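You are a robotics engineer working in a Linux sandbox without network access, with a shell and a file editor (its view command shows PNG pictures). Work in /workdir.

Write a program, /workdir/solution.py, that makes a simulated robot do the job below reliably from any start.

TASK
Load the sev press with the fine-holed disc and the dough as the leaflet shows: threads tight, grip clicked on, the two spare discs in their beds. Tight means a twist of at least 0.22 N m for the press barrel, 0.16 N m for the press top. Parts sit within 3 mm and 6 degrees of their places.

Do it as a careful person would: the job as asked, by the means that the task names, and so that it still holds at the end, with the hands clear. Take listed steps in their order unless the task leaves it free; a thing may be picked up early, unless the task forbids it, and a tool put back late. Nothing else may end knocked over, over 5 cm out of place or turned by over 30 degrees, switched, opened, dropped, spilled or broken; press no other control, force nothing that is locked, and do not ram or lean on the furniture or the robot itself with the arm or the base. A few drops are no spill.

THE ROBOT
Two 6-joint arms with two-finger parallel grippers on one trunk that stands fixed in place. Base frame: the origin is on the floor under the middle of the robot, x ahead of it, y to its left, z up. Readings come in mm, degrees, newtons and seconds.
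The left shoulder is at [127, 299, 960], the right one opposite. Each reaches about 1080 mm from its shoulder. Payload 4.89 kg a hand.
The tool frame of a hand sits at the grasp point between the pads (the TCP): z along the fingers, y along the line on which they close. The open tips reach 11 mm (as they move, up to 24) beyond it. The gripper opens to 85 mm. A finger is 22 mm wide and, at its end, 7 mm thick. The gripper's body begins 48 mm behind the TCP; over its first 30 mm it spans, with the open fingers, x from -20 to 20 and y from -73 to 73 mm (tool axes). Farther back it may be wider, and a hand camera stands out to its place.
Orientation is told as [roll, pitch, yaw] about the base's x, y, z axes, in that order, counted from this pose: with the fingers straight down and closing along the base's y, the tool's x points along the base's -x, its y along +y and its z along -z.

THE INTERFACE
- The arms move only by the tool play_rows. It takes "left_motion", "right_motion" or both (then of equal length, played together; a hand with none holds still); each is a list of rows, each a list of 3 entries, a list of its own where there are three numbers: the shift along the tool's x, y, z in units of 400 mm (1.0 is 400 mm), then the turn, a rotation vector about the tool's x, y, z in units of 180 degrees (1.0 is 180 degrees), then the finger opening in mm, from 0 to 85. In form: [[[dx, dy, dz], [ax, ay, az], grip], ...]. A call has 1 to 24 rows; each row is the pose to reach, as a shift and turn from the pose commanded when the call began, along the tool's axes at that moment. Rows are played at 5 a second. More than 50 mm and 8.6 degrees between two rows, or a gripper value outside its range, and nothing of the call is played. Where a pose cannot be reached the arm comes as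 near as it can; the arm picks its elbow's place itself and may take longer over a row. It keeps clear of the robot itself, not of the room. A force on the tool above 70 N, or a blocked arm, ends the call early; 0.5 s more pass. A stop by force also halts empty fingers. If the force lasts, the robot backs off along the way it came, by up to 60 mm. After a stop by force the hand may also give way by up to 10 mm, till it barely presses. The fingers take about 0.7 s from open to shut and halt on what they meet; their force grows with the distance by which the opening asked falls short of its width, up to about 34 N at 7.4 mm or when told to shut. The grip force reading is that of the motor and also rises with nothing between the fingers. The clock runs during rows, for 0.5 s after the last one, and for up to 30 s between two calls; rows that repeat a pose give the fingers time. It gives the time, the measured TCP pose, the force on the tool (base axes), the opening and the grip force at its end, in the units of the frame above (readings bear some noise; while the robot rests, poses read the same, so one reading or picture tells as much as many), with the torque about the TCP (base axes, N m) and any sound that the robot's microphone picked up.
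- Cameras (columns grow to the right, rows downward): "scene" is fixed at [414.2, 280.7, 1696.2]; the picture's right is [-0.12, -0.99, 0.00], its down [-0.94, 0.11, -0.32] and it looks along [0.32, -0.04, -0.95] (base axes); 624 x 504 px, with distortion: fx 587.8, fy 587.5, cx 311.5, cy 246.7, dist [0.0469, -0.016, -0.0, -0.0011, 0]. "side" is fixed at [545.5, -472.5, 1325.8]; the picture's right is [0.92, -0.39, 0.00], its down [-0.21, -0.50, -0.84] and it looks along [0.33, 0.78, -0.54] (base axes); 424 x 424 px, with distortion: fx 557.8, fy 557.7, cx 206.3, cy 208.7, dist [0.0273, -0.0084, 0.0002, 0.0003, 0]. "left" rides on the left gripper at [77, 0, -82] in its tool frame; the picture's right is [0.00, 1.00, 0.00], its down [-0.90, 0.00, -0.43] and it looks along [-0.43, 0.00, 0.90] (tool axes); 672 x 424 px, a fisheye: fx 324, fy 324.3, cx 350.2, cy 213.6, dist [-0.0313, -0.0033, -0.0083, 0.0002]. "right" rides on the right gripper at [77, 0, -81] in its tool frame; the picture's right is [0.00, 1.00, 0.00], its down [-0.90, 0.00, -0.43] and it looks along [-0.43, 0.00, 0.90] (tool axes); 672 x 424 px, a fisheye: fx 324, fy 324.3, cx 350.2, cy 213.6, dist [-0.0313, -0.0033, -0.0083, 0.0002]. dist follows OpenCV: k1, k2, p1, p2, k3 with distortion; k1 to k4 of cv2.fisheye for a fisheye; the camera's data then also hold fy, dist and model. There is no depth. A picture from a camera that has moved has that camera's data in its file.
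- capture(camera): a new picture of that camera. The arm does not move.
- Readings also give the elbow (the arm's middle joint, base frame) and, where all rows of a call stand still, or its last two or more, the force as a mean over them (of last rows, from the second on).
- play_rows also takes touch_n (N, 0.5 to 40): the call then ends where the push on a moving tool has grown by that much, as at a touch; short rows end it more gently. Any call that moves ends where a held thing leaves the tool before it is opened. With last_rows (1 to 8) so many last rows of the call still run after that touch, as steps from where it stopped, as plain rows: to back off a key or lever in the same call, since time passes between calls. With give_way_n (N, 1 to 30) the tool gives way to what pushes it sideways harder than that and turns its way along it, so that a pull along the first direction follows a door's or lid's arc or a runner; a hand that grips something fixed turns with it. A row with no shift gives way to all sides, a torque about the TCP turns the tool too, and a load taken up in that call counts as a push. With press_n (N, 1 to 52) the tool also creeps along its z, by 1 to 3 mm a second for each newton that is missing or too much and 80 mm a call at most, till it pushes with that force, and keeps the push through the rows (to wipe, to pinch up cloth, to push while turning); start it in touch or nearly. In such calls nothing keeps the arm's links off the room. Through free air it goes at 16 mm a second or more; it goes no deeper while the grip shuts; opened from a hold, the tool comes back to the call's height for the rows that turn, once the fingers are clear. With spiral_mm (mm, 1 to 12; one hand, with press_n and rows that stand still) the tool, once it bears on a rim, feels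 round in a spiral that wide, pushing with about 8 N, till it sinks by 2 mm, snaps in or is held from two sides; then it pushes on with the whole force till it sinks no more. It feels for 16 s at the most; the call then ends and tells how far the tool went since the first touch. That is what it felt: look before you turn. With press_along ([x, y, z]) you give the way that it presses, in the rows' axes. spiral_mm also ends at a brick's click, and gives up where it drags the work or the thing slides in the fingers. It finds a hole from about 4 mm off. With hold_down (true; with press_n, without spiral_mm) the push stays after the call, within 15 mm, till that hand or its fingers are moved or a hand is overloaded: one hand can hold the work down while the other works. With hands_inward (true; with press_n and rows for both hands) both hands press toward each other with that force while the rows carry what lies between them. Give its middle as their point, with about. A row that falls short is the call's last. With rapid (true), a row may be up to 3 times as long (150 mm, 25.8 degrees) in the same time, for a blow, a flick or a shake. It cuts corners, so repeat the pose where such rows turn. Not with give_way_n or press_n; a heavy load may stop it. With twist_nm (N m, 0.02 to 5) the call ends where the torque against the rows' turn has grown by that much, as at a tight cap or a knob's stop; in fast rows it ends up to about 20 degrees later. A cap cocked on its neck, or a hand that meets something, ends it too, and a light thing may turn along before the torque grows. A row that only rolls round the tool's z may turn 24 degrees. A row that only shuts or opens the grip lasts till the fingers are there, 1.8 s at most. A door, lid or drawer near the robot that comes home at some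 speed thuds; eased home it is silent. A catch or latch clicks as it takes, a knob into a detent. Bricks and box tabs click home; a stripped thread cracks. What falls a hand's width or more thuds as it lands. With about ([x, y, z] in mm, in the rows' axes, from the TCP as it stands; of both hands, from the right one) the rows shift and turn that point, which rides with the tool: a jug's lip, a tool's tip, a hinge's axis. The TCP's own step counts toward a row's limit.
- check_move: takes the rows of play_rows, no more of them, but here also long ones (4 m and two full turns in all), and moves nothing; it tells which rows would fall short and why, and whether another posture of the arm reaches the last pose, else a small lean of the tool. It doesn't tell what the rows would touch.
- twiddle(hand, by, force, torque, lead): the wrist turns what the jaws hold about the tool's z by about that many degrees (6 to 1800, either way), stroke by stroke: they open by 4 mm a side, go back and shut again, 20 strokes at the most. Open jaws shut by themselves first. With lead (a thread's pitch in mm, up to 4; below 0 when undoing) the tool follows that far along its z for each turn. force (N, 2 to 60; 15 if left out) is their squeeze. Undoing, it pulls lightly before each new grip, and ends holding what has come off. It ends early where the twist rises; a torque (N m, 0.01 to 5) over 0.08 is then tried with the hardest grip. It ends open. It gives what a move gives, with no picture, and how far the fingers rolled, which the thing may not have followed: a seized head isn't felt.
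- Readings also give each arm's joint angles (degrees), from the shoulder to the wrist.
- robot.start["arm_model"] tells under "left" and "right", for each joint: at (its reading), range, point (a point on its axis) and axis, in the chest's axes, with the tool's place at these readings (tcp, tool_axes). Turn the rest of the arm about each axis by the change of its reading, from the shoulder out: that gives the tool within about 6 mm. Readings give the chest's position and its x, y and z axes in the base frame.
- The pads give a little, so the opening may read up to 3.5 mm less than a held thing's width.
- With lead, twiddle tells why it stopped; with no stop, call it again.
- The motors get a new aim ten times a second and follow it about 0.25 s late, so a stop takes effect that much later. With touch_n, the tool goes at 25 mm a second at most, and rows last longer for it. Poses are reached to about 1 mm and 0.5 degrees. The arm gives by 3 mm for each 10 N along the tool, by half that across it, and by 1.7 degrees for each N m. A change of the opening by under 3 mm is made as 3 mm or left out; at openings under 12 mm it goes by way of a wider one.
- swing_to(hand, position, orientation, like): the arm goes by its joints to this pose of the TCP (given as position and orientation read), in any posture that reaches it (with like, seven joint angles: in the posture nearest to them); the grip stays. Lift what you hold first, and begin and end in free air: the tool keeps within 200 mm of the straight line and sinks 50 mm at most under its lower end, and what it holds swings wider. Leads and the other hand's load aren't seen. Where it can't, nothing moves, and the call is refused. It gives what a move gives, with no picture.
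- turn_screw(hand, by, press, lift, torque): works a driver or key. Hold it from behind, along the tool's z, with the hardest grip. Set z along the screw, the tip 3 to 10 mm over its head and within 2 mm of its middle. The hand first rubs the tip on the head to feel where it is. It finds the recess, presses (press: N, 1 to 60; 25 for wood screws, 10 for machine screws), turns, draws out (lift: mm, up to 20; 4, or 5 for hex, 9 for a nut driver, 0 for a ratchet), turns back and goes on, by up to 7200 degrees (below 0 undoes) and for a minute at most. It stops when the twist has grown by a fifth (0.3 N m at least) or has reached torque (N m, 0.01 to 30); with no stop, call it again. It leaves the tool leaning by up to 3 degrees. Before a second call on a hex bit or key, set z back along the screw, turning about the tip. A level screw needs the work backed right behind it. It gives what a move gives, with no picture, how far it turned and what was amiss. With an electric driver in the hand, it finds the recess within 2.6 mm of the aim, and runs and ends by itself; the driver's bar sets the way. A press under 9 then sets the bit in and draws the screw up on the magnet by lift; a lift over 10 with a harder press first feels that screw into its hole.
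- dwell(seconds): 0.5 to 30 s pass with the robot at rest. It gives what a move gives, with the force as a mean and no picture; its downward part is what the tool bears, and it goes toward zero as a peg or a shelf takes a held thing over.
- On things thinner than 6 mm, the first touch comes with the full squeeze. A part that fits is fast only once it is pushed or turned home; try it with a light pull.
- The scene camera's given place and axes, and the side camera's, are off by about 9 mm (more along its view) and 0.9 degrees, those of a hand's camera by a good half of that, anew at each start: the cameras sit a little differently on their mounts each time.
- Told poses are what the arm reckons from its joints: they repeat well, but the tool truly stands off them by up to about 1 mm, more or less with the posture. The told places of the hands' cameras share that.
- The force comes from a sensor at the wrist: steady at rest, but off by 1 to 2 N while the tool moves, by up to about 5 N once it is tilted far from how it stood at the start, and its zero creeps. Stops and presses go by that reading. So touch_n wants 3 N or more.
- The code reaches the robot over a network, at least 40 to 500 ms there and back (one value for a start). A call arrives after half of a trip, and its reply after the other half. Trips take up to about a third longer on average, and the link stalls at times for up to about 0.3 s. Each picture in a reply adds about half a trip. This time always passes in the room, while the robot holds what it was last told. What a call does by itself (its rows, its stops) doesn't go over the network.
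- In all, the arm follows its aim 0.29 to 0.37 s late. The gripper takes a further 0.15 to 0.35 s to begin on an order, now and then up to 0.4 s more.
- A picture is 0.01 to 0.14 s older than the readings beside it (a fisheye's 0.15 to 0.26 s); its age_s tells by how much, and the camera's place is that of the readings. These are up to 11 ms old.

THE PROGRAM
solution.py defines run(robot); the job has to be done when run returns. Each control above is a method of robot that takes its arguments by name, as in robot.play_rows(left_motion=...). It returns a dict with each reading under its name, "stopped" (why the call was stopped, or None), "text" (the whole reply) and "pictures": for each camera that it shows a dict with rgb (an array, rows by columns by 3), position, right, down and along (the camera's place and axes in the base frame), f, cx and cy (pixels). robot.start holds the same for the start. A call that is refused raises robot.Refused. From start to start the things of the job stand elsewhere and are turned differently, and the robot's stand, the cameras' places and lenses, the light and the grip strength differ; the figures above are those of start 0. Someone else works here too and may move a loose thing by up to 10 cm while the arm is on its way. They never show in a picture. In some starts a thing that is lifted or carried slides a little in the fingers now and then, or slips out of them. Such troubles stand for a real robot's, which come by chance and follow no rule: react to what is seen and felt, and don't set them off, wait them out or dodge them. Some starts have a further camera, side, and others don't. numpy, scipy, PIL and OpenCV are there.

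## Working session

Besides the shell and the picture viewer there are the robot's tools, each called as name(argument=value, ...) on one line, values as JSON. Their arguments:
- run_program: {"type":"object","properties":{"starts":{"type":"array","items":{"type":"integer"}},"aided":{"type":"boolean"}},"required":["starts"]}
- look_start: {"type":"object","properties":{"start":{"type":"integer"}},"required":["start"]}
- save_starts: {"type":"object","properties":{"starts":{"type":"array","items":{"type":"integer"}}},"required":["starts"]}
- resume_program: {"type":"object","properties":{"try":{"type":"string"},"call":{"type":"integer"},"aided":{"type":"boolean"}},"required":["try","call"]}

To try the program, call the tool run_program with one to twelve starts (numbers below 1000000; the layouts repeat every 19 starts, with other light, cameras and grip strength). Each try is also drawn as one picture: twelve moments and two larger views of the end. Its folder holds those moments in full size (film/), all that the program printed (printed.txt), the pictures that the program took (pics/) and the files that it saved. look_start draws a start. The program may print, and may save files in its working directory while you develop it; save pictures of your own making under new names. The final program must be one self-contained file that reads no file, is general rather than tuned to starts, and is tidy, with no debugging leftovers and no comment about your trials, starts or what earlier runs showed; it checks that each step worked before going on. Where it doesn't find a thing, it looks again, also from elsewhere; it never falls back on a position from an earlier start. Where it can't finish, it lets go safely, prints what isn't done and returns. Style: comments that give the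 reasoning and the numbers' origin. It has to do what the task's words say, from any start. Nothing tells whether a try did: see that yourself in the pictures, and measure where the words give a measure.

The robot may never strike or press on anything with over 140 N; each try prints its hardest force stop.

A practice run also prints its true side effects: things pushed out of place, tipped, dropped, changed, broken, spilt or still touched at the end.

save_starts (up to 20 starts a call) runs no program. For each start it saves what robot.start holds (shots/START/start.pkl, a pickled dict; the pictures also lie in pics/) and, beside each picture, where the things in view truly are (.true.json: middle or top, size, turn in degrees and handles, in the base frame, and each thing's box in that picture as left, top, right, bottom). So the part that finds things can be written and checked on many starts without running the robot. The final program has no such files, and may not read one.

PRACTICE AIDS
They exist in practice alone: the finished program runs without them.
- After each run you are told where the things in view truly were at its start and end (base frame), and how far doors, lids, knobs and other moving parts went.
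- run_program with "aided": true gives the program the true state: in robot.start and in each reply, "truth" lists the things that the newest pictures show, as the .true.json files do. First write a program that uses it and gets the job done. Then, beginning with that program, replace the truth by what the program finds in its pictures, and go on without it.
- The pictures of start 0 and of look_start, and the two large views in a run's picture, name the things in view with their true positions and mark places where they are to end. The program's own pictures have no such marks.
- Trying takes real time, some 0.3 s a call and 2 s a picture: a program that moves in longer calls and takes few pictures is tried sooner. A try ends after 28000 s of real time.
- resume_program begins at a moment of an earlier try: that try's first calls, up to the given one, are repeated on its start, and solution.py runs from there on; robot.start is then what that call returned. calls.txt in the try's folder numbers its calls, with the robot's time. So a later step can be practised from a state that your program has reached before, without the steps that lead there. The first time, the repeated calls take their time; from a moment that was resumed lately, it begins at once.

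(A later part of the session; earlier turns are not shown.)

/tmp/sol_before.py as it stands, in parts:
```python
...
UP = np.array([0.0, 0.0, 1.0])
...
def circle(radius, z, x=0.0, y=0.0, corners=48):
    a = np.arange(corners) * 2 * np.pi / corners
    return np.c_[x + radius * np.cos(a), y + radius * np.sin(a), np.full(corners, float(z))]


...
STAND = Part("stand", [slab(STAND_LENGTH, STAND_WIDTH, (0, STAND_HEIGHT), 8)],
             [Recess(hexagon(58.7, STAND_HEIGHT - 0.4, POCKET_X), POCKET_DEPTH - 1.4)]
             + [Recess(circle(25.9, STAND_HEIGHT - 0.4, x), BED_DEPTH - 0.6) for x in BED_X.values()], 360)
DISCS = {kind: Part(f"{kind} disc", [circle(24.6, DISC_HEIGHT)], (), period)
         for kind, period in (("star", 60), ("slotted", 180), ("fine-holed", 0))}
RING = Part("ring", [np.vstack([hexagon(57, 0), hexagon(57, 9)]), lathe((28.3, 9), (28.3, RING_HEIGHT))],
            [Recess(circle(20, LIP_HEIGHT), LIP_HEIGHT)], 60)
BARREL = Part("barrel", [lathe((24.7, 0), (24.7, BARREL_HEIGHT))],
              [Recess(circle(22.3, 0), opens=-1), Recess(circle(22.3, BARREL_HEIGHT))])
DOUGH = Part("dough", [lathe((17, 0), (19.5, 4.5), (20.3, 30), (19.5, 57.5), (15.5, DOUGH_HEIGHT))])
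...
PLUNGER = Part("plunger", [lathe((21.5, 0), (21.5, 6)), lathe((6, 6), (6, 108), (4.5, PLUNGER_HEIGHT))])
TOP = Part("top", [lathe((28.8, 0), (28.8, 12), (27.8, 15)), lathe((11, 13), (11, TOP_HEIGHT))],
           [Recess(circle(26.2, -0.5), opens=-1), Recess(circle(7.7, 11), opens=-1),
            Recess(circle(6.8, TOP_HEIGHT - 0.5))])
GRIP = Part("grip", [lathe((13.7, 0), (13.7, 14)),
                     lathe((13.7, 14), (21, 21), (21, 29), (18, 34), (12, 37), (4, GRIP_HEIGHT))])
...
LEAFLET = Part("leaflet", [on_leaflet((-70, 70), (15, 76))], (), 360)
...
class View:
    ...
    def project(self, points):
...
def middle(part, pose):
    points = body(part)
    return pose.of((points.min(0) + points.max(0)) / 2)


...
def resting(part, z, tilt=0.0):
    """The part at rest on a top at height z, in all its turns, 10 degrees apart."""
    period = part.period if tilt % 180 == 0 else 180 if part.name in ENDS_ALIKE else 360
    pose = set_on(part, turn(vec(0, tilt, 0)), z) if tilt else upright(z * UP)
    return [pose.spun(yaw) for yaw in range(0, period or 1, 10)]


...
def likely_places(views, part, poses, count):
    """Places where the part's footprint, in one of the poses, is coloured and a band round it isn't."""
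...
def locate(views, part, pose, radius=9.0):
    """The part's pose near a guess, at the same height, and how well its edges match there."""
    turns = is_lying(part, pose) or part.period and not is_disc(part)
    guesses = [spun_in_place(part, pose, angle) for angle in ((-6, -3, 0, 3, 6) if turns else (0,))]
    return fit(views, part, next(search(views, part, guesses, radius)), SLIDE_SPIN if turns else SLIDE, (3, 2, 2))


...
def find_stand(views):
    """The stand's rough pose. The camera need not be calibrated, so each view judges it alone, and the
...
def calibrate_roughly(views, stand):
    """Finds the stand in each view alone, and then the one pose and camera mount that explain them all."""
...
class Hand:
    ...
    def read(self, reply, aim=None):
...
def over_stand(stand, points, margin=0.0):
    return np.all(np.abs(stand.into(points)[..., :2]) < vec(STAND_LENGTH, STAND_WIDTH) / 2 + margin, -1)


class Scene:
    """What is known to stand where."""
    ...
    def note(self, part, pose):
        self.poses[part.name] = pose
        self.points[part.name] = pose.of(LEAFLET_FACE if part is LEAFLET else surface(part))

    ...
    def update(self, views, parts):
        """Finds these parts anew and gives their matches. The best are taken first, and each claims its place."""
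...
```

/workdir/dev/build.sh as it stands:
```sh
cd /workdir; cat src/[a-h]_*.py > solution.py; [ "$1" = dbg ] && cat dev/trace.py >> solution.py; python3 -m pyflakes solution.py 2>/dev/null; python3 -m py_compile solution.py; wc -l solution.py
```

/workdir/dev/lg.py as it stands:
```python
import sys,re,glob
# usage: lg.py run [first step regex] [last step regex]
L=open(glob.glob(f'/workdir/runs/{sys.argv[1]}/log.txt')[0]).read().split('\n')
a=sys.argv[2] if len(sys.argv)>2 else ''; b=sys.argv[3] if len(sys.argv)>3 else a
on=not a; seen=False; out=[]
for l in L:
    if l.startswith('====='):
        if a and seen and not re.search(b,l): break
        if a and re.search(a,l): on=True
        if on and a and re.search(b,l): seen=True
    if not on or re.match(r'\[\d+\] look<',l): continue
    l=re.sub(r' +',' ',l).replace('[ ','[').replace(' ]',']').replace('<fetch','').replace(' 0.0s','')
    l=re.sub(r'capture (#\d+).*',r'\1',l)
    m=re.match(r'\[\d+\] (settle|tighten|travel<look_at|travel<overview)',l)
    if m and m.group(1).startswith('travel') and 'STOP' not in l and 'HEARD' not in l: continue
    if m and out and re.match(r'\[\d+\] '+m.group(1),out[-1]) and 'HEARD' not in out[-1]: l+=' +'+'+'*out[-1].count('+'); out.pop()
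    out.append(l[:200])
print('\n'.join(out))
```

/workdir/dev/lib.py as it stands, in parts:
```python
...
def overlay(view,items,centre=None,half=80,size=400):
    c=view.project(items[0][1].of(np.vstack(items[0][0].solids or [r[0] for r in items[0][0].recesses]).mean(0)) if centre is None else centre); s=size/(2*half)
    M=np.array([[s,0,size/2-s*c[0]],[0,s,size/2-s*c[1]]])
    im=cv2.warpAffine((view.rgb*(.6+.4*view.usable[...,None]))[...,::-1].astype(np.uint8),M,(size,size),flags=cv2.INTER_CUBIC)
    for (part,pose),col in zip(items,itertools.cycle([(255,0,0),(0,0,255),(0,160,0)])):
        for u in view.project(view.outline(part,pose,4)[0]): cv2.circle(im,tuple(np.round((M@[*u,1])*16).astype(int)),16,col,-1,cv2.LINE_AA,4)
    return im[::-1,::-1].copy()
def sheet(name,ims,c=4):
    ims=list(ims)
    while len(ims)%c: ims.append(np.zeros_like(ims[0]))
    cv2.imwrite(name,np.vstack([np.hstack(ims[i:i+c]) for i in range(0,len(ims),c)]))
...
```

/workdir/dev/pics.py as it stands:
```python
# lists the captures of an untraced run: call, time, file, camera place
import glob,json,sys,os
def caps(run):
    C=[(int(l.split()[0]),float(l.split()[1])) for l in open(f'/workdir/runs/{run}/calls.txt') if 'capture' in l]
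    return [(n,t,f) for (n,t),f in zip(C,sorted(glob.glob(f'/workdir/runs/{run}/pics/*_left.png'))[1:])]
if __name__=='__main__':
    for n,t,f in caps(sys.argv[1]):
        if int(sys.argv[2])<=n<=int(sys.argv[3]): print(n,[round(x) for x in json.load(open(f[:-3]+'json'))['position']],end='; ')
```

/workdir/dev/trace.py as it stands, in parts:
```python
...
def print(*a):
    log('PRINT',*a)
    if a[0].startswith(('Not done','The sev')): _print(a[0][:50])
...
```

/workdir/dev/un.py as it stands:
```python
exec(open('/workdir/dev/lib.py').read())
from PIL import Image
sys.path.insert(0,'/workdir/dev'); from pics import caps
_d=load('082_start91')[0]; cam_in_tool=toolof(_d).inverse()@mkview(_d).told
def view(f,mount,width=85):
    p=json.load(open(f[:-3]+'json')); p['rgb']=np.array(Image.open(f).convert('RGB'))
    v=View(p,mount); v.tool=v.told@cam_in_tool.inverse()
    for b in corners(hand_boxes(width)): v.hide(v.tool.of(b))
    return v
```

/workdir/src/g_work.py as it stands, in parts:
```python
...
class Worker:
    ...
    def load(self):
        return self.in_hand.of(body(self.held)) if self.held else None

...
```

run_program(starts=[161,162,163,164,165,166,167,168,169,170,171,173])

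```text
start 161: the program ran to its end; ended at 995 s after 459 calls; force stops 0; side effects: none; picture: runs/099_start161/film.png
truly, at the start (base frame, mm): sev press stand middle [808.0, 229.0, 754.0], turned -94.0 degrees; six-sided ring middle [680.0, 382.0, 749.0], turned -121.0 degrees; fine-holed disc middle [686.0, 145.0, 761.0], turned -101.0 degrees; potato dough roll middle [773.0, 42.0, 770.0], turned -80.0 degrees; plunger middle [896.0, 430.0, 795.0], turned 162.0 degrees; star disc middle [672.0, 69.0, 761.0], turned -101.0 degrees; slotted disc middle [701.0, 222.0, 761.0], turned -101.0 degrees; press barrel middle [702.0, 482.0, 765.0], turned 166.0 degrees; press top middle [815.0, 424.0, 753.0], turned -80.0 degrees; wooden palm grip middle [907.0, 251.0, 759.0], turned -104.0 degrees; disc board middle [686.0, 145.0, 750.0], turned -101.0 degrees; folded blue t-shirt middle [825.0, -178.0, 771.0], turned -89.0 degrees; folded blue t-shirt middle [823.0, -175.0, 750.0], turned -91.0 degrees
truly, at the end (base frame, mm): sev press stand middle [808.0, 229.0, 754.0], turned -94.0 degrees; six-sided ring middle [812.0, 290.0, 770.0], turned -158.0 degrees; fine-holed disc middle [813.0, 289.0, 766.0], turned -179.0 degrees; potato dough roll middle [812.0, 290.0, 797.0], turned -72.0 degrees; plunger middle [813.0, 290.0, 882.0], turned 164.0 degrees; star disc middle [807.0, 222.0, 765.0], turned -155.0 degrees; slotted disc middle [804.0, 159.0, 765.0], turned -94.0 degrees; press barrel middle [812.0, 290.0, 820.0], turned -76.0 degrees; press top middle [812.0, 290.0, 874.0], turned -79.0 degrees; wooden palm grip middle [813.0, 290.0, 943.0], turned -118.0 degrees; disc board middle [686.0, 145.0, 750.0], turned -101.0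 degrees
The sev press is loaded.

start 162: the program ran to its end; ended at 1002 s after 466 calls; force stops 0; side effects: none; picture: runs/099_start162/film.png
truly, at the start (base frame, mm): sev press stand middle [824.0, 243.0, 754.0], turned 90.0 degrees; six-sided ring middle [672.0, 350.0, 749.0], turned 179.0 degrees; fine-holed disc middle [720.0, 199.0, 761.0], turned -86.0 degrees; potato dough roll middle [633.0, 247.0, 770.0], turned 113.0 degrees; plunger middle [861.0, 408.0, 795.0], turned -59.0 degrees; star disc middle [725.0, 121.0, 761.0], turned -86.0 degrees; slotted disc middle [714.0, 277.0, 761.0], turned -86.0 degrees; press barrel middle [756.0, 449.0, 765.0], turned -26.0 degrees; press top middle [648.0, 437.0, 753.0], turned 88.0 degrees; wooden palm grip middle [683.0, 18.0, 759.0], turned -40.0 degrees; folded blue t-shirt middle [825.0, -178.0, 771.0], turned -89.0 degrees; folded blue t-shirt middle [823.0, -175.0, 750.0], turned -91.0 degrees
truly, at the end (base frame, mm): sev press stand middle [825.0, 243.0, 754.0], turned 90.0 degrees; six-sided ring middle [825.0, 182.0, 770.0], turned -154.0 degrees; fine-holed disc middle [826.0, 181.0, 766.0], turned -100.0 degrees; potato dough roll middle [825.0, 181.0, 797.0], turned 92.0 degrees; plunger middle [826.0, 182.0, 882.0], turned -68.0 degrees; star disc middle [825.0, 250.0, 765.0], turned -86.0 degrees; slotted disc middle [825.0, 312.0, 765.0], turned -90.0 degrees; press barrel middle [825.0, 182.0, 820.0], turned -179.0 degrees; press top middle [825.0, 182.0, 874.0], turned 78.0 degrees; wooden palm grip middle [826.0, 182.0, 943.0], turned -49.0 degrees; disc board middle [720.0, 199.0, 750.0], turned -86.0 degrees
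The sev press is loaded.

start 163: the program ran to its end; ended at 1190 s after 577 calls; force stops 0; side effects: none; picture: runs/099_start163/film.png
truly, at the start (base frame, mm): sev press stand middle [899.0, 276.0, 754.0], turned -127.0 degrees; six-sided ring middle [745.0, 351.0, 749.0], turned -93.0 degrees; fine-holed disc middle [723.0, 180.0, 761.0], turned -98.0 degrees; potato dough roll middle [808.0, 19.0, 770.0], turned -14.0 degrees; plunger middle [921.0, 452.0, 795.0], turned 167.0 degrees; star disc middle [712.0, 103.0, 761.0], turned -98.0 degrees; slotted disc middle [734.0, 257.0, 761.0], turned -98.0 degrees; press barrel middle [691.0, 444.0, 765.0], turned -51.0 degrees; press top middle [797.0, 451.0, 753.0], turned 145.0 degrees; wooden palm grip middle [815.0, 91.0, 759.0], turned 34.0 degrees; disc board middle [723.0, 180.0, 750.0], turned -98.0 degrees; folded blue t-shirt middle [875.0, -178.0, 771.0], turned -89.0 degrees; folded blue t-shirt middle [873.0, -175.0, 750.0], turned -91.0 degrees
truly, at the end (base frame, mm): sev press stand middle [902.0, 280.0, 754.0], turned -124.0 degrees; six-sided ring middle [936.0, 330.0, 770.0], turned -68.0 degrees; fine-holed disc middle [936.0, 331.0, 766.0], turned 178.0 degrees; potato dough roll middle [936.0, 331.0, 797.0], turned -75.0 degrees; plunger middle [936.0, 331.0, 882.0], turned 158.0 degrees; star disc middle [898.0, 274.0, 765.0], turned 175.0 degrees; slotted disc middle [863.0, 223.0, 765.0], turned -127.0 degrees; press barrel middle [936.0, 330.0, 820.0], turned 145.0 degrees; press top middle [936.0, 330.0, 874.0], turned 136.0 degrees; wooden palm grip middle [936.0, 331.0, 943.0], turned 30.0 degrees; disc board middle [723.0, 180.0, 750.0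], turned -98.0 degrees
barrel into the ring: the barrel has slid in the jaws
barrel into the ring: the barrel is not in its place
The sev press is loaded.

start 164: the program ran to its end; ended at 1196 s after 599 calls; force stops 0; side effects: none; picture: runs/099_start164/film.png
truly, at the start (base frame, mm): sev press stand middle [881.0, 284.0, 754.0], turned -93.0 degrees; six-sided ring middle [660.0, 390.0, 749.0], turned -175.0 degrees; fine-holed disc middle [769.0, 309.0, 761.0], turned -92.0 degrees; potato dough roll middle [654.0, 198.0, 770.0], turned -146.0 degrees; plunger middle [626.0, 513.0, 795.0], turned 138.0 degrees; star disc middle [767.0, 231.0, 761.0], turned -92.0 degrees; slotted disc middle [771.0, 387.0, 761.0], turned -92.0 degrees; press barrel middle [720.0, 542.0, 765.0], turned -74.0 degrees; press top middle [875.0, 471.0, 753.0], turned 93.0 degrees; wooden palm grip middle [672.0, 65.0, 759.0], turned 84.0 degrees; folded blue t-shirt middle [825.0, -128.0, 771.0], turned -89.0 degrees; folded blue t-shirt middle [823.0, -125.0, 750.0], turned -91.0 degrees; steel saucer middle [857.0, 100.0, 745.0], turned 180.0 degrees; disc board middle [769.0, 309.0, 750.0], turned -92.0 degrees
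truly, at the end (base frame, mm): sev press stand middle [882.0, 282.0, 754.0], turned -92.0 degrees; six-sided ring middle [883.0, 343.0, 770.0], turned -155.0 degrees; fine-holed disc middle [883.0, 344.0, 766.0], turned -166.0 degrees; potato dough roll middle [884.0, 343.0, 797.0], turned -129.0 degrees; plunger middle [883.0, 344.0, 882.0], turned 143.0 degrees; star disc middle [881.0, 275.0, 765.0], turned -91.0 degrees; slotted disc middle [880.0, 214.0, 765.0], turned -91.0 degrees; press barrel middle [883.0, 343.0, 820.0], turned -24.0 degrees; press top middle [883.0, 343.0, 874.0], turned 102.0 degrees; wooden palm grip middle [883.0, 344.0, 943.0], turned 94.0 degrees; disc board middle [769.0, 309.0, 750.0], turned -92.0 degrees
barrel into the ring: the hand did not arrive (stopped in row 11 (left hand): the held thing left the tool; the commanded pose is now the measured one)
barrel into the ring: the barrel is not in its place
The sev press is loaded.

start 165: the program ran to its end; ended at 917 s after 348 calls; force stops 0; side effects: none; picture: runs/099_start165/film.png
truly, at the start (base frame, mm): sev press stand middle [830.0, 294.0, 754.0], turned -78.0 degrees; six-sided ring middle [643.0, 391.0, 749.0], turned 160.0 degrees; fine-holed disc middle [684.0, 175.0, 761.0], turned -98.0 degrees; potato dough roll middle [927.0, 100.0, 770.0], turned -9.0 degrees; plunger middle [923.0, 481.0, 795.0], turned 155.0 degrees; star disc middle [673.0, 98.0, 761.0], turned -98.0 degrees; slotted disc middle [694.0, 253.0, 761.0], turned -98.0 degrees; press barrel middle [735.0, 486.0, 792.0], turned -163.0 degrees; press top middle [833.0, 495.0, 753.0], turned -142.0 degrees; wooden palm grip middle [766.0, 136.0, 759.0],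 turned 78.0 degrees; disc board middle [684.0, 175.0, 750.0], turned -98.0 degrees; folded blue t-shirt middle [825.0, -128.0, 771.0], turned -89.0 degrees; folded blue t-shirt middle [823.0, -125.0, 750.0], turned -91.0 degrees; steel saucer middle [857.0, 100.0, 745.0], turned 180.0 degrees
truly, at the end (base frame, mm): sev press stand middle [830.0, 294.0, 754.0], turned -78.0 degrees; six-sided ring middle [643.0, 391.0, 749.0], turned 160.0 degrees; fine-holed disc middle [684.0, 175.0, 761.0], turned -98.0 degrees; potato dough roll middle [927.0, 100.0, 770.0], turned -9.0 degrees; plunger middle [923.0, 481.0, 795.0], turned 155.0 degrees; star disc middle [833.0, 287.0, 765.0], turned -18.0 degrees; slotted disc middle [670.0, 257.0, 755.0], turned -108.0 degrees; press barrel middle [735.0, 486.0, 792.0], turned -163.0 degrees; press top middle [833.0, 495.0, 753.0], turned -142.0 degrees; wooden palm grip middle [766.0, 136.0, 759.0], turned 78.0 degrees; disc board middle [684.0, 175.0, 750.0], turned -98.0 degrees
slotted disc into its bed: there is no room to take the slotted disc
slotted disc into its bed: the slotted disc cannot be freed
slotted disc into its bed: the slotted disc is not in its place
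slotted disc into its bed: there is no room to take the slotted disc
slotted disc into its bed: the slotted disc is not in its place
slotted disc into its bed: there is no room to take the slotted disc
slotted disc into its bed: the slotted disc is not in its place
slotted disc into its bed: the slotted disc is not where it was
slotted disc into its bed: the slotted disc is not in its place
slotted disc into its bed: the slotted disc is not where it was
slotted disc into its bed: the slotted disc is not in its place
slotted disc into its bed: the slotted disc is not where it was
slotted disc into its bed: the slotted disc is not in its place
slotted disc into its bed: the slotted disc is not where it was
slotted disc into its bed: the slotted disc is not in its place
slotted disc into its bed: the slotted disc is not where it was
slotted disc into its bed: the slotted disc is not in its place
Not done: slotted disc into its bed; ring into the stand; fine-holed disc into the ring; barrel into the ring; barrel screwed tight; dough into the barrel; plunger into the barrel; plunger down onto the dough; top over the rod; top screwed tight; grip onto the rod; grip clicked on; stand back in its place

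start 166: the program ran to its end; ended at 1259 s after 548 calls; force stops 0; side effects: none; picture: runs/099_start166/film.png
truly, at the start (base frame, mm): sev press stand middle [851.0, 235.0, 754.0], turned 69.0 degrees; six-sided ring middle [620.0, 306.0, 749.0], turned 145.0 degrees; fine-holed disc middle [685.0, 139.0, 761.0], turned -80.0 degrees; potato dough roll middle [638.0, -17.0, 770.0], turned -103.0 degrees; plunger middle [660.0, 417.0, 795.0], turned -87.0 degrees; star disc middle [698.0, 62.0, 761.0], turned -80.0 degrees; slotted disc middle [672.0, 216.0, 761.0], turned -80.0 degrees; press barrel middle [768.0, 431.0, 765.0], turned 169.0 degrees; press top middle [914.0, 440.0, 753.0], turned -155.0 degrees; wooden palm grip middle [766.0, 13.0, 759.0], turned -9.0 degrees; disc board middle [685.0, 139.0, 750.0], turned -80.0 degrees; folded blue t-shirt middle [825.0, -178.0, 771.0], turned -89.0 degrees; folded blue t-shirt middle [823.0, -175.0, 750.0], turned -91.0 degrees; steel saucer middle [857.0, 50.0, 745.0], turned 180.0 degrees
truly, at the end (base frame, mm): sev press stand middle [851.0, 235.0, 754.0], turned 69.0 degrees; six-sided ring middle [829.0, 178.0, 770.0], turned 125.0 degrees; fine-holed disc middle [829.0, 178.0, 766.0], turned -73.0 degrees; potato dough roll middle [830.0, 176.0, 797.0], turned -100.0 degrees; plunger middle [830.0, 178.0, 882.0], turned -81.0 degrees; star disc middle [855.0, 241.0, 765.0], turned 9.0 degrees; slotted disc middle [876.0, 301.0, 765.0], turned -111.0 degrees; press barrel middle [829.0, 178.0, 820.0], turned 21.0 degrees; press top middle [829.0, 178.0, 874.0], turned -152.0 degrees; wooden palm grip middle [830.0, 178.0, 943.0], turned -1.0 degrees; disc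 board middle [685.0, 139.0, 750.0], turned -80.0 degrees
dough into the barrel: the hand did not arrive (stopped in row 4 (left hand): the held thing left the tool; the commanded pose is now the measured one)
dough into the barrel: the dough is not in its place
top over the rod: the top is not where it was
top over the rod: the top is not in its place
The sev press is loaded.

start 167: the program ran to its end; ended at 1270 s after 710 calls; force stops 0; side effects: none; picture: runs/099_start167/film.png
truly, at the start (base frame, mm): sev press stand middle [857.0, 229.0, 754.0], turned -94.0 degrees; six-sided ring middle [697.0, 379.0, 749.0], turned -63.0 degrees; fine-holed disc middle [747.0, 173.0, 761.0], turned -90.0 degrees; potato dough roll middle [987.0, 20.0, 770.0], turned 157.0 degrees; plunger middle [973.0, 351.0, 795.0], turned 99.0 degrees; star disc middle [747.0, 95.0, 761.0], turned -90.0 degrees; slotted disc middle [747.0, 251.0, 761.0], turned -90.0 degrees; press barrel middle [948.0, 445.0, 765.0], turned -44.0 degrees; press top middle [795.0, 399.0, 753.0], turned -22.0 degrees; wooden palm grip middle [687.0, -14.0, 759.0], turned 103.0 degrees; disc board middle [747.0, 173.0, 750.0], turned -90.0 degrees; folded blue t-shirt middle [875.0, -178.0, 771.0], turned -89.0 degrees; folded blue t-shirt middle [873.0, -175.0, 750.0], turned -91.0 degrees
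truly, at the end (base frame, mm): sev press stand middle [857.0, 229.0, 754.0], turned -94.0 degrees; six-sided ring middle [861.0, 290.0, 770.0], turned -38.0 degrees; fine-holed disc middle [861.0, 290.0, 766.0], turned -100.0 degrees; potato dough roll middle [988.0, 18.0, 770.0], turned 160.0 degrees; plunger middle [973.0, 351.0, 795.0], turned 99.0 degrees; star disc middle [857.0, 223.0, 765.0], turned -94.0 degrees; slotted disc middle [852.0, 160.0, 765.0], turned -94.0 degrees; press barrel middle [861.0, 290.0, 820.0], turned 34.0 degrees; press top middle [794.0, 398.0, 753.0], turned -20.0 degrees; wooden palm grip middle [687.0, -14.0, 759.0], turned 103.0 degrees; disc board middle [747.0, 173.0, 750.0], turned -90.0 degrees
fine-holed disc into the ring: there is no room to take the fine-holed disc
fine-holed disc into the ring: the fine-holed disc cannot be freed
fine-holed disc into the ring: the fine-holed disc is not in its place
barrel into the ring: the hand did not arrive (stopped in row 6 (left hand): the held thing left the tool; the commanded pose is now the measured one)
barrel into the ring: the barrel is not in its place
barrel into the ring: the hand did not arrive (stopped in row 15 (left hand): the held thing left the tool; the commanded pose is now the measured one)
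barrel into the ring: the barrel is not in its place
dough into the barrel: the jaws did not get hold of the dough
dough into the barrel: the dough is not in its place
dough into the barrel: the jaws did not get hold of the dough
dough into the barrel: the dough is not in its place
dough into the barrel: the jaws did not get hold of the dough
dough into the barrel: the dough is not in its place
dough into the barrel: the jaws did not get hold of the dough
dough into the barrel: the dough is not in its place
dough into the barrel: the jaws did not get hold of the dough
dough into the barrel: the dough is not in its place
dough into the barrel: the jaws did not get hold of the dough
dough into the barrel: the dough is not in its place
dough into the barrel: the jaws did not get hold of the dough
dough into the barrel: the dough is not in its place
dough into the barrel: the jaws did not get hold of the dough
dough into the barrel: the dough is not in its place
Not done: dough into the barrel; plunger into the barrel; plunger down onto the dough; top over the rod; top screwed tight; grip onto the rod; grip clicked on; stand back in its place

start 168: the program ran to its end; ended at 1122 s after 485 calls; force stops 0; side effects: none; picture: runs/099_start168/film.png
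truly, at the start (base frame, mm): sev press stand middle [801.0, 234.0, 754.0], turned -95.0 degrees; six-sided ring middle [659.0, 370.0, 749.0], turned -93.0 degrees; fine-holed disc middle [679.0, 178.0, 761.0], turned -91.0 degrees; potato dough roll middle [808.0, 4.0, 770.0], turned -85.0 degrees; plunger middle [889.0, 506.0, 795.0], turned 48.0 degrees; star disc middle [678.0, 100.0, 761.0], turned -91.0 degrees; slotted disc middle [680.0, 256.0, 761.0], turned -91.0 degrees; press barrel middle [763.0, 495.0, 765.0], turned -61.0 degrees; press top middle [800.0, 401.0, 753.0], turned -51.0 degrees; wooden palm grip middle [767.0, 70.0, 759.0], turned -27.0 degrees; folded blue t-shirt middle [825.0, -178.0, 771.0], turned -89.0 degrees; disc board middle [679.0, 178.0, 750.0], turned -91.0 degrees; folded blue t-shirt middle [823.0, -175.0, 750.0], turned -91.0 degrees; steel saucer middle [857.0, 50.0, 745.0], turned 180.0 degrees
truly, at the end (base frame, mm): sev press stand middle [802.0, 234.0, 754.0], turned -95.0 degrees; six-sided ring middle [807.0, 295.0, 770.0], turned -99.0 degrees; fine-holed disc middle [807.0, 295.0, 766.0], turned -91.0 degrees; potato dough roll middle [808.0, 296.0, 797.0], turned -72.0 degrees; plunger middle [807.0, 295.0, 882.0], turned 50.0 degrees; star disc middle [801.0, 228.0, 765.0], turned -94.0 degrees; slotted disc middle [795.0, 167.0, 765.0], turned -94.0 degrees; press barrel middle [807.0, 295.0, 820.0], turned -46.0 degrees; press top middle [807.0, 295.0, 874.0], turned 22.0 degrees; wooden palm grip middle [807.0, 295.0, 943.0], turned -72.0 degrees; disc board middle [679.0, 178.0, 750.0], turned -91.0 degrees
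The sev press is loaded.

start 169: the program ran to its end; ended at 1193 s after 491 calls; force stops 0; side effects: none; picture: runs/099_start169/film.png
truly, at the start (base frame, mm): sev press stand middle [850.0, 221.0, 754.0], turned -90.0 degrees; six-sided ring middle [716.0, 338.0, 749.0], turned -56.0 degrees; fine-holed disc middle [747.0, 171.0, 761.0], turned -91.0 degrees; potato dough roll middle [740.0, 13.0, 770.0], turned -41.0 degrees; plunger middle [958.0, 138.0, 795.0], turned 86.0 degrees; star disc middle [745.0, 93.0, 761.0], turned -91.0 degrees; slotted disc middle [748.0, 249.0, 761.0], turned -91.0 degrees; press barrel middle [709.0, 462.0, 765.0], turned 90.0 degrees; press top middle [834.0, 414.0, 753.0], turned 165.0 degrees; wooden palm grip middle [677.0, 214.0, 759.0], turned 170.0 degrees; folded blue t-shirt middle [875.0, -178.0, 771.0], turned -89.0 degrees; folded blue t-shirt middle [873.0, -175.0, 750.0], turned -91.0 degrees; disc board middle [747.0, 171.0, 750.0], turned -91.0 degrees
truly, at the end (base frame, mm): sev press stand middle [850.0, 221.0, 754.0], turned -90.0 degrees; six-sided ring middle [850.0, 282.0, 770.0], turned -35.0 degrees; fine-holed disc middle [850.0, 281.0, 766.0], turned -86.0 degrees; potato dough roll middle [851.0, 282.0, 797.0], turned -21.0 degrees; plunger middle [851.0, 281.0, 882.0], turned 102.0 degrees; star disc middle [849.0, 214.0, 765.0], turned -31.0 degrees; slotted disc middle [849.0, 151.0, 765.0], turned -90.0 degrees; press barrel middle [850.0, 282.0, 820.0], turned 154.0 degrees; press top middle [850.0, 282.0, 874.0], turned 171.0 degrees; wooden palm grip middle [851.0, 281.0, 943.0], turned 179.0 degrees; disc board middle [747.0, 171.0, 750.0], turned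 -91.0 degrees
ring into the stand: the hand did not arrive (stopped in row 5 (left hand): the held thing left the tool; the commanded pose is now the measured one)
ring into the stand: the ring is not in its place
The sev press is loaded.

start 170: the program ran to its end; ended at 1047 s after 497 calls; force stops 0; side effects: none; picture: runs/099_start170/film.png
truly, at the start (base frame, mm): sev press stand middle [891.0, 242.0, 754.0], turned -95.0 degrees; six-sided ring middle [1006.0, 395.0, 749.0], turned 57.0 degrees; fine-holed disc middle [774.0, 147.0, 761.0], turned -83.0 degrees; potato dough roll middle [886.0, 78.0, 770.0], turned 82.0 degrees; plunger middle [997.0, 236.0, 795.0], turned -174.0 degrees; star disc middle [783.0, 70.0, 761.0], turned -83.0 degrees; slotted disc middle [764.0, 225.0, 761.0], turned -83.0 degrees; press barrel middle [828.0, 482.0, 765.0], turned -50.0 degrees; press top middle [783.0, 366.0, 753.0], turned -104.0 degrees; wooden palm grip middle [859.0, -8.0, 759.0], turned -72.0 degrees; disc board middle [774.0, 147.0, 750.0], turned -83.0 degrees
truly, at the end (base frame, mm): sev press stand middle [892.0, 242.0, 754.0], turned -95.0 degrees; six-sided ring middle [897.0, 302.0, 770.0], turned 81.0 degrees; fine-holed disc middle [897.0, 301.0, 766.0], turned -82.0 degrees; potato dough roll middle [896.0, 303.0, 797.0], turned 48.0 degrees; plunger middle [898.0, 302.0, 882.0], turned 178.0 degrees; star disc middle [891.0, 235.0, 765.0], turned -95.0 degrees; slotted disc middle [885.0, 173.0, 765.0], turned -95.0 degrees; press barrel middle [897.0, 302.0, 820.0], turned 176.0 degrees; press top middle [897.0, 302.0, 874.0], turned -99.0 degrees; wooden palm grip middle [898.0, 302.0, 943.0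], turned -9.0 degrees; disc board middle [774.0, 147.0, 750.0], turned -83.0 degrees
The sev press is loaded.

start 171: the program ran to its end; ended at 1171 s after 488 calls; force stops 0; side effects: none; picture: runs/099_start171/film.png
truly, at the start (base frame, mm): sev press stand middle [847.0, 229.0, 754.0], turned -110.0 degrees; six-sided ring middle [711.0, 439.0, 749.0], turned 24.0 degrees; fine-holed disc middle [660.0, 249.0, 761.0], turned -98.0 degrees; potato dough roll middle [967.0, -14.0, 770.0], turned -101.0 degrees; plunger middle [907.0, 434.0, 795.0], turned 168.0 degrees; star disc middle [649.0, 172.0, 761.0], turned -98.0 degrees; slotted disc middle [671.0, 327.0, 761.0], turned -98.0 degrees; press barrel middle [627.0, 462.0, 765.0], turned -13.0 degrees; press top middle [811.0, 424.0, 753.0], turned 51.0 degrees; wooden palm grip middle [703.0, 8.0, 759.0], turned -36.0 degrees; folded blue t-shirt middle [825.0, -178.0, 771.0], turned -89.0 degrees; folded blue t-shirt middle [823.0, -175.0, 750.0], turned -91.0 degrees; steel saucer middle [857.0, 50.0, 745.0], turned 180.0 degrees; disc board middle [660.0, 249.0, 750.0], turned -98.0 degrees
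truly, at the end (base frame, mm): sev press stand middle [847.0, 229.0, 754.0], turned -110.0 degrees; six-sided ring middle [869.0, 286.0, 770.0], turned 66.0 degrees; fine-holed disc middle [868.0, 286.0, 766.0], turned -92.0 degrees; potato dough roll middle [867.0, 288.0, 797.0], turned -93.0 degrees; plunger middle [869.0, 286.0, 882.0], turned 174.0 degrees; star disc middle [845.0, 222.0, 765.0], turned -170.0 degrees; slotted disc middle [824.0, 164.0, 765.0], turned -110.0 degrees; press barrel middle [869.0, 286.0, 820.0], turned -34.0 degrees; press top middle [869.0, 286.0, 874.0], turned 58.0 degrees; wooden palm grip middle [869.0, 286.0, 943.0], turned -26.0 degrees; disc board middle [660.0, 249.0, 750.0], turned -98.0 degrees
barrel into the ring: the barrel is not where it was
barrel into the ring: the barrel is not in its place
The sev press is loaded.

start 173: the program ran to its end; ended at 1368 s after 554 calls; force stops 0; side effects: none; picture: runs/099_start173/film.png
truly, at the start (base frame, mm): sev press stand middle [831.0, 284.0, 754.0], turned -73.0 degrees; six-sided ring middle [693.0, 368.0, 749.0], turned 1.0 degrees; fine-holed disc middle [693.0, 203.0, 761.0], turned -79.0 degrees; potato dough roll middle [891.0, 128.0, 770.0], turned -94.0 degrees; plunger middle [872.0, 476.0, 795.0], turned 61.0 degrees; star disc middle [708.0, 127.0, 761.0], turned -79.0 degrees; slotted disc middle [678.0, 280.0, 761.0], turned -79.0 degrees; press barrel middle [668.0, 486.0, 765.0], turned 109.0 degrees; press top middle [783.0, 461.0, 753.0], turned -30.0 degrees; wooden palm grip middle [717.0, -7.0, 759.0], turned -122.0 degrees; disc board middle [693.0, 203.0, 750.0], turned -79.0 degrees; steel saucer middle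 [857.0, 50.0, 745.0], turned 180.0 degrees; folded blue t-shirt middle [825.0, -178.0, 771.0], turned -89.0 degrees; folded blue t-shirt middle [823.0, -175.0, 750.0], turned -91.0 degrees
truly, at the end (base frame, mm): sev press stand middle [832.0, 284.0, 754.0], turned -73.0 degrees; six-sided ring middle [814.0, 342.0, 770.0], turned 43.0 degrees; fine-holed disc middle [814.0, 342.0, 766.0], turned 5.0 degrees; potato dough roll middle [814.0, 342.0, 797.0], turned -102.0 degrees; plunger middle [814.0, 341.0, 882.0], turned 68.0 degrees; star disc middle [834.0, 277.0, 765.0], turned -13.0 degrees; slotted disc middle [852.0, 217.0, 765.0], turned -73.0 degrees; press barrel middle [814.0, 342.0, 820.0], turned -34.0 degrees; press top middle [814.0, 342.0, 874.0], turned -4.0 degrees; wooden palm grip middle [814.0, 341.0, 943.0], turned -71.0 degrees; disc board middle [693.0, 203.0, 750.0], turned -79.0 degrees
dough into the barrel: the dough is not where it was
dough into the barrel: the dough is not in its place
dough into the barrel: the dough has slipped out
dough into the barrel: the dough is not in its place
The sev press is loaded.
```

```bash
cd /workdir
cat > tmp/p165.py <<'E'
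exec(open('/workdir/dev/un.py').read())
ims=[]
for run in ('099_start165','099_start167'):
    C=caps(run); mount=np.zeros(9)
    vs=[view(f,mount) for n,t,f in C[:10]]
    stand,m=calibrate_roughly(vs[:7],find_stand(vs[:4]))
    S=Scene(); S.table=stand.p[2]; S.note(STAND,stand)
    print(run,stand.p,m,mount,S.update(vs[:4],[*DISCS.values(),RING,BARREL,DOUGH,PLUNGER,TOP,GRIP,LEAFLET]))
    print({k:p.p.round() for k,p in S.poses.items()})
    o=S.points['other things']; o=o[o[:,2]>S.table+40]
    for v in vs[:2]:
        im=v.rgb[...,::-1].astype(np.uint8).copy()
        for u in v.project(o-20*UP): cv2.circle(im,tuple(u.astype(int)),2,(255,0,0),-1)
        ims.append(im[::-1,::-1].copy())
sheet('tmp/a.png',ims,2)
E
python3 tmp/p165.py
```

```text
099_start165 [831.41 294.76 739.9 ] 0.9704907161803713 [-3.39 -3.09  0.14  0.14 -0.28  0.13  0.    0.    0.  ] {'grip': np.float64(1.0), 'top': np.float64(0.9917355371900827), 'star disc': np.float64(0.9807692307692307), 'dough': np.float64(0.9726775956284153), 'slotted disc': np.float64(0.9690721649484536), 'fine-holed disc': np.float64(0.96875), 'barrel': np.float64(0.90625), 'ring': np.float64(0.9041916167664671), 'plunger': np.float64(0.8879668049792531), 'leaflet': np.float64(0.7050561797752809)}
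{'stand': array([831., 295., 740.]), 'grip': array([767., 137., 740.]), 'top': array([834., 496., 740.]), 'star disc': array([675.,  99., 760.]), 'dough': array([928., 101., 740.]), 'slotted disc': array([695., 254., 760.]), 'fine-holed disc': array([685., 176., 760.]), 'barrel': array([737., 487., 740.]), 'ring': array([644., 392., 740.]), 'plunger': array([924., 482., 740.]), 'leaflet': array([975., 166., 740.])}
099_start167 [855.84 229.5  740.6 ] 0.9561671763506626 [-0.6  -5.33 -2.86  0.32  0.28 -0.06  0.    0.    0.  ] {'dough': np.float64(1.0), 'grip': np.float64(1.0), 'top': np.float64(0.9739776951672863), 'barrel': np.float64(0.9282051282051282), 'slotted disc': np.float64(0.9161290322580645), 'star disc': np.float64(0.8689655172413793), 'plunger': np.float64(0.8669950738916257), 'ring': np.float64(0.8426395939086294), 'leaflet': np.float64(0.8327974276527331), 'fine-holed disc': np.float64(0.6271186440677966)}
{'stand': array([856., 229., 741.]), 'dough': array([985.,  21., 741.]), 'grip': array([686., -13., 741.]), 'top': array([794., 400., 741.]), 'barrel': array([985., 410., 765.]), 'slotted disc': array([746., 252., 761.]), 'star disc': array([746.,  96., 761.]), 'plunger': array([972., 352., 741.]), 'ring': array([696., 380., 741.]), 'leaflet': array([1031.,  134.,  741.]), 'fine-holed disc': array([1141.,  -94.,  741.])}
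```

View /workdir/tmp/a.png

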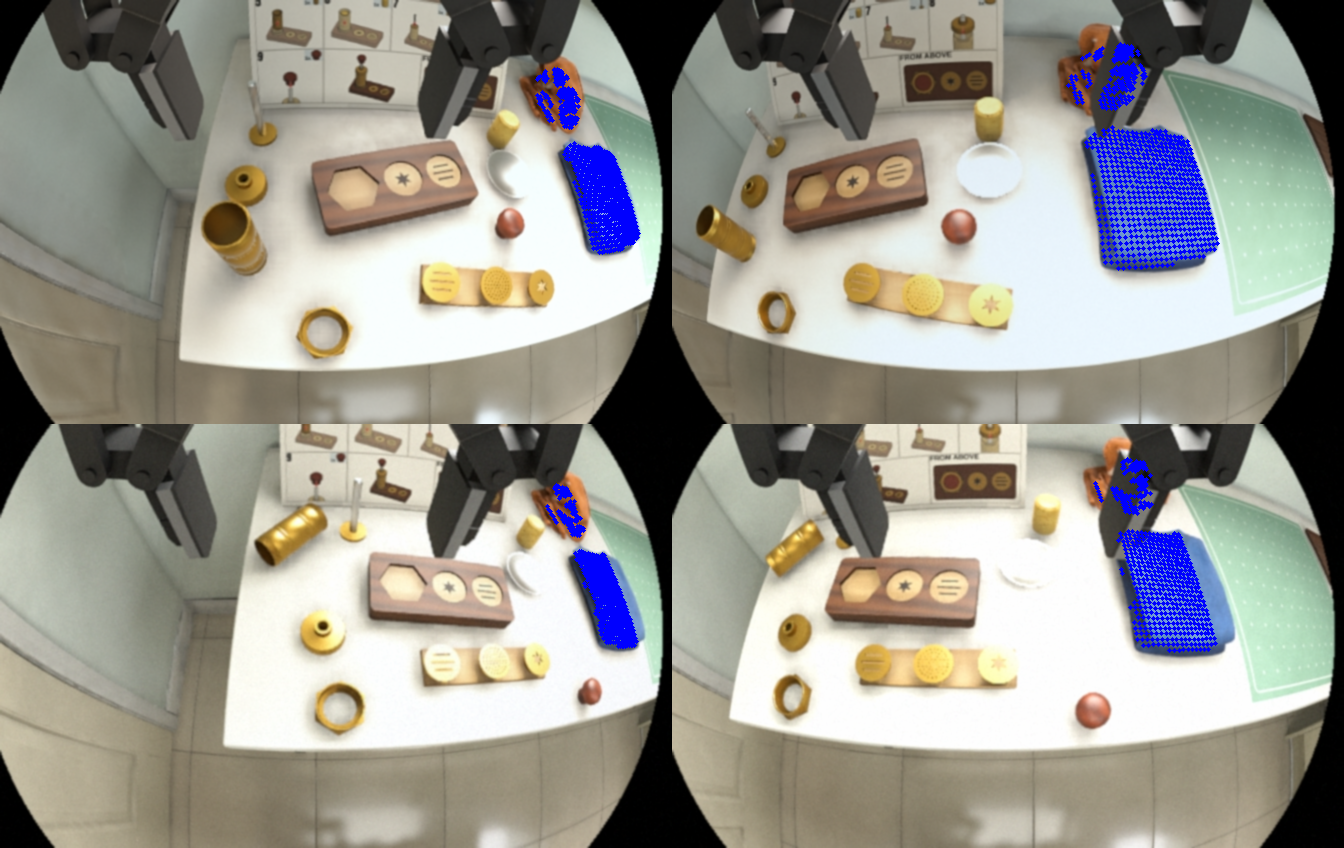

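```bash
cd /workdir && sh dev/build.sh dbg; python3 dev/pics.py 099_start165 55 215
```

```text
1984 solution.py
58 [756, 288, 1103]; 66 [756, 288, 1102]; 77 [756, 289, 1102]; 80 [769, 228, 1079]; 90 [623, 399, 1120]; 93 [624, 100, 1120]; 96 [781, 130, 1105]; 99 [796, 401, 1112]; 103 [619, 254, 906]; 106 [681, 329, 906]; 109 [682, 179, 906]; 119 [769, 229, 1079]; 129 [624, 400, 1120]; 132 [624, 101, 1120]; 135 [781, 130, 1106]; 138 [797, 401, 1112]; 142 [602, 253, 923]; 145 [665, 329, 922]; 149 [665, 178, 923]; 159 [769, 228, 1079]; 169 [624, 400, 1120]; 172 [625, 100, 1121]; 175 [782, 131, 1106]; 178 [797, 401, 1113]; 182 [596, 256, 923]; 185 [659, 333, 922]; 189 [660, 181, 922]; 192 [724, 215, 897]; 196 [769, 228, 1079]; 206 [625, 402, 1120]; 209 [624, 102, 1120]; 212 [782, 132, 1105]; 215 [797, 402, 1112]; 
```

run_program(starts=[165,167], aided=true)

```text
start 165: the program ran to its end; ended at 944 s after 411 calls; force stops 0; side effects: none; picture: runs/100_start165/film.png
truly, at the start (base frame, mm): sev press stand middle [830.0, 294.0, 754.0], turned -78.0 degrees; six-sided ring middle [643.0, 391.0, 749.0], turned 160.0 degrees; fine-holed disc middle [684.0, 175.0, 761.0], turned -98.0 degrees; potato dough roll middle [927.0, 100.0, 770.0], turned -9.0 degrees; plunger middle [923.0, 481.0, 795.0], turned 155.0 degrees; star disc middle [673.0, 98.0, 761.0], turned -98.0 degrees; slotted disc middle [694.0, 253.0, 761.0], turned -98.0 degrees; press barrel middle [735.0, 486.0, 792.0], turned -163.0 degrees; press top middle [833.0, 495.0, 753.0], turned -142.0 degrees; wooden palm grip middle [766.0, 136.0, 759.0], turned 78.0 degrees; disc board middle [684.0, 175.0, 750.0], turned -98.0 degrees; folded blue t-shirt middle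 [825.0, -128.0, 771.0], turned -89.0 degrees; folded blue t-shirt middle [823.0, -125.0, 750.0], turned -91.0 degrees; steel saucer middle [857.0, 100.0, 745.0], turned 180.0 degrees
truly, at the end (base frame, mm): sev press stand middle [830.0, 294.0, 754.0], turned -78.0 degrees; six-sided ring middle [817.0, 354.0, 770.0], turned 158.0 degrees; fine-holed disc middle [818.0, 355.0, 766.0], turned -180.0 degrees; potato dough roll middle [818.0, 353.0, 797.0], turned 4.0 degrees; plunger middle [818.0, 354.0, 882.0], turned 154.0 degrees; star disc middle [832.0, 288.0, 765.0], turned 162.0 degrees; slotted disc middle [845.0, 227.0, 765.0], turned -77.0 degrees; press barrel middle [817.0, 354.0, 820.0], turned -175.0 degrees; press top middle [817.0, 354.0, 874.0], turned -143.0 degrees; wooden palm grip middle [818.0, 354.0, 943.0], turned 81.0 degrees; disc board middle [684.0, 175.0, 750.0], turned -98.0 degrees
The sev press is loaded.

start 167: the program ran to its end; ended at 1073 s after 543 calls; force stops 0; side effects: none; picture: runs/100_start167/film.png
truly, at the start (base frame, mm): sev press stand middle [857.0, 229.0, 754.0], turned -94.0 degrees; six-sided ring middle [697.0, 379.0, 749.0], turned -63.0 degrees; fine-holed disc middle [747.0, 173.0, 761.0], turned -90.0 degrees; potato dough roll middle [987.0, 20.0, 770.0], turned 157.0 degrees; plunger middle [973.0, 351.0, 795.0], turned 99.0 degrees; star disc middle [747.0, 95.0, 761.0], turned -90.0 degrees; slotted disc middle [747.0, 251.0, 761.0], turned -90.0 degrees; press barrel middle [948.0, 445.0, 765.0], turned -44.0 degrees; press top middle [795.0, 399.0, 753.0], turned -22.0 degrees; wooden palm grip middle [687.0, -14.0, 759.0], turned 103.0 degrees; disc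 board middle [747.0, 173.0, 750.0], turned -90.0 degrees; folded blue t-shirt middle [875.0, -178.0, 771.0], turned -89.0 degrees; folded blue t-shirt middle [873.0, -175.0, 750.0], turned -91.0 degrees
truly, at the end (base frame, mm): sev press stand middle [857.0, 229.0, 754.0], turned -94.0 degrees; six-sided ring middle [861.0, 290.0, 770.0], turned -38.0 degrees; fine-holed disc middle [862.0, 290.0, 766.0], turned -84.0 degrees; potato dough roll middle [861.0, 290.0, 797.0], turned -170.0 degrees; plunger middle [862.0, 291.0, 882.0], turned 111.0 degrees; star disc middle [857.0, 222.0, 765.0], turned -93.0 degrees; slotted disc middle [852.0, 161.0, 765.0], turned -94.0 degrees; press barrel middle [861.0, 290.0, 820.0], turned -78.0 degrees; press top middle [861.0, 290.0, 874.0], turned -2.0 degrees; wooden palm grip middle [861.0, 291.0, 943.0], turned 110.0 degrees; disc board middle [747.0, 173.0, 750.0], turned -90.0 degrees
The sev press is loaded.
```

```bash
cd /workdir && sh dev/build.sh; grep PRINT runs/100_start165/log.txt | head -5; python3 dev/lg.py 100_start167 "dough into" | grep -E "plan|ease_shut|mean_sq|pinch|locate .1. dough|TRUE pot" | cut -c1-125 | head -32
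```

```text
1910 solution.py
PRINT The sev press is loaded.
 > plan dough [124] [18] 45 [6] -> (G(-20,30,0,0) <[861. 290.4 846.3] y6.5 t0.0>) 0.1s
 > locate [1] dough <[986.6 20.4 739.5] y-0.0 t0.0> -> (<[986.5 20.6 739.5] y-0.0 t0.0> 0.81)
[327] open_to<pinch [980.4 22.5 796.9] [0.1 -30. -19.7] F [1.8 -0.7 1.4] T 0.01 w 47.2 0.1 
[328] ease_shut<pinch [980.4 23.2 797.] [0.1 -30. -19.8] F [1.1 -1.2 0.7] T 0.03 w 36.0 1.3 
[329] mean_squeeze<pinch [980.4 23.2 797.] [0.1 -30. -19.8] F [1.6 -1.1 1.2] T 0.02 w 36.0 2.2 
[330] mean_squeeze<pinch [980.4 23.2 797.] [0.1 -30. -19.8] F [1.1 -0.7 1.1] T 0.0 w 36.0 2.0 
[331] mean_squeeze<pinch [980.4 23.2 797.] [0.1 -30. -19.8] F [1.4 -1.4 0.7] T 0.04 w 36.0 1.6 
[332] mean_squeeze<pinch [980.4 23.2 797.] [0.1 -30. -19.8] F [1.4 -1.3 0.9] T 0.03 w 36.0 1.6 
[333] mean_squeeze<pinch [980.4 23.2 797.] [0.1 -30. -19.8] F [1.3 -1.3 0.7] T 0.04 w 36.0 1.5 
 > pinch 37.40 -> True
 TRUE potato dough roll [861.0, 290.0, 921.0] -175.0 1 [891.0, 952.0]
 TRUE potato dough roll [861.0, 291.0, 797.0] -168.0 0 [767.0, 827.0]
 > locate [1] dough's end <[861. 290.4 766.3] y-93.5 t0.0> 3 -> (<[861.1 291.1 766.3] y-93.5 t0.0> 1.00)
```

```bash
cd /workdir
grep -m1 -A12 "> update" runs/100_start165/log.txt | cut -c1-200 | grep -E "update|leaflet"; cat > tmp/p165.py <<'E'
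exec(open('/workdir/dev/un.py').read())
run='099_start165'
D=load('100_start165'); off=D[6]['mount'][6:]; print('offset',off)
C=caps(run); mount=np.zeros(9); mount[6:]=off
vs=[view(f,mount) for n,t,f in C[:10]]
stand,m=calibrate_roughly(vs[:7],find_stand(vs[:4]))
print(stand.p,m)
ims=[]
for guess in likely_places(vs[:4],LEAFLET,resting(LEAFLET,stand.p[2]),14):
    pose,match=locate(vs[:4],LEAFLET,guess,22)
    if match>.5:
        print(pose.p,round(pose.yaw),round(match,2),over_stand(stand,middle(LEAFLET,pose)))
        if match>.62: ims.append(overlay(vs[2],[(LEAFLET,pose)],half=120,size=360))
sheet('tmp/a.png',ims,4)
E
python3 tmp/p165.py; python3 dev/pics.py 099_start167 340 470; echo; sed -n 372,402p runs/099_start167/calls.txt | awk '{printf "%s:%s ",$1,$2}'
```

```text
   > update  [4] [10] -> grip 1.00 top 0.99 fine-ho 0.98 dough 0.97 slotted 0.97 star di 0.94 barrel 0.90 ring 0.90 plunger 0.89 leaflet 0.74 13.6s
         leaflet <[974.4 164.7 739. ] y-90.2 t0.0>
offset [-0.86 -1.04  0.08]
[830.55 293.73 739.97] 0.9672185430463576
[650.9  192.92 739.97] -97 0.5 False
[992.69 159.08 739.97] 90 0.72 False
[974.41 164.63 739.97] -90 0.71 False
[974.41 164.63 739.97] -90 0.7 False
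[1061.17  147.93  739.97] 90 0.5 False
[974.35 148.81 739.97] -90 0.6 False
345 [784, 284, 974]; 351 [822, 225, 1004]; 354 [821, 359, 1003]; 402 [821, 225, 998]; 405 [821, 358, 998]; 408 [878, 59, 874]; 437 [859, 291, 998]; 440 [821, 224, 1057]; 443 [821, 358, 1057]; 446 [878, 60, 874]; 
372:754.2 373:755.9 374:761.4 375:765.6 376:767.5 377:768.4 378:773.9 379:776.2 380:777.5 381:778.8 382:780.4 383:785.9 384:790.2 385:792.1 386:793.0 387:798.5 388:800.8 389:802.2 390:806.2 391:807.4 392:808.7 393:810.0 394:811.3 395:812.5 396:813.8 397:815.1 398:816.6 399:817.4 400:819.9 401:820.8 402:820.9 
```

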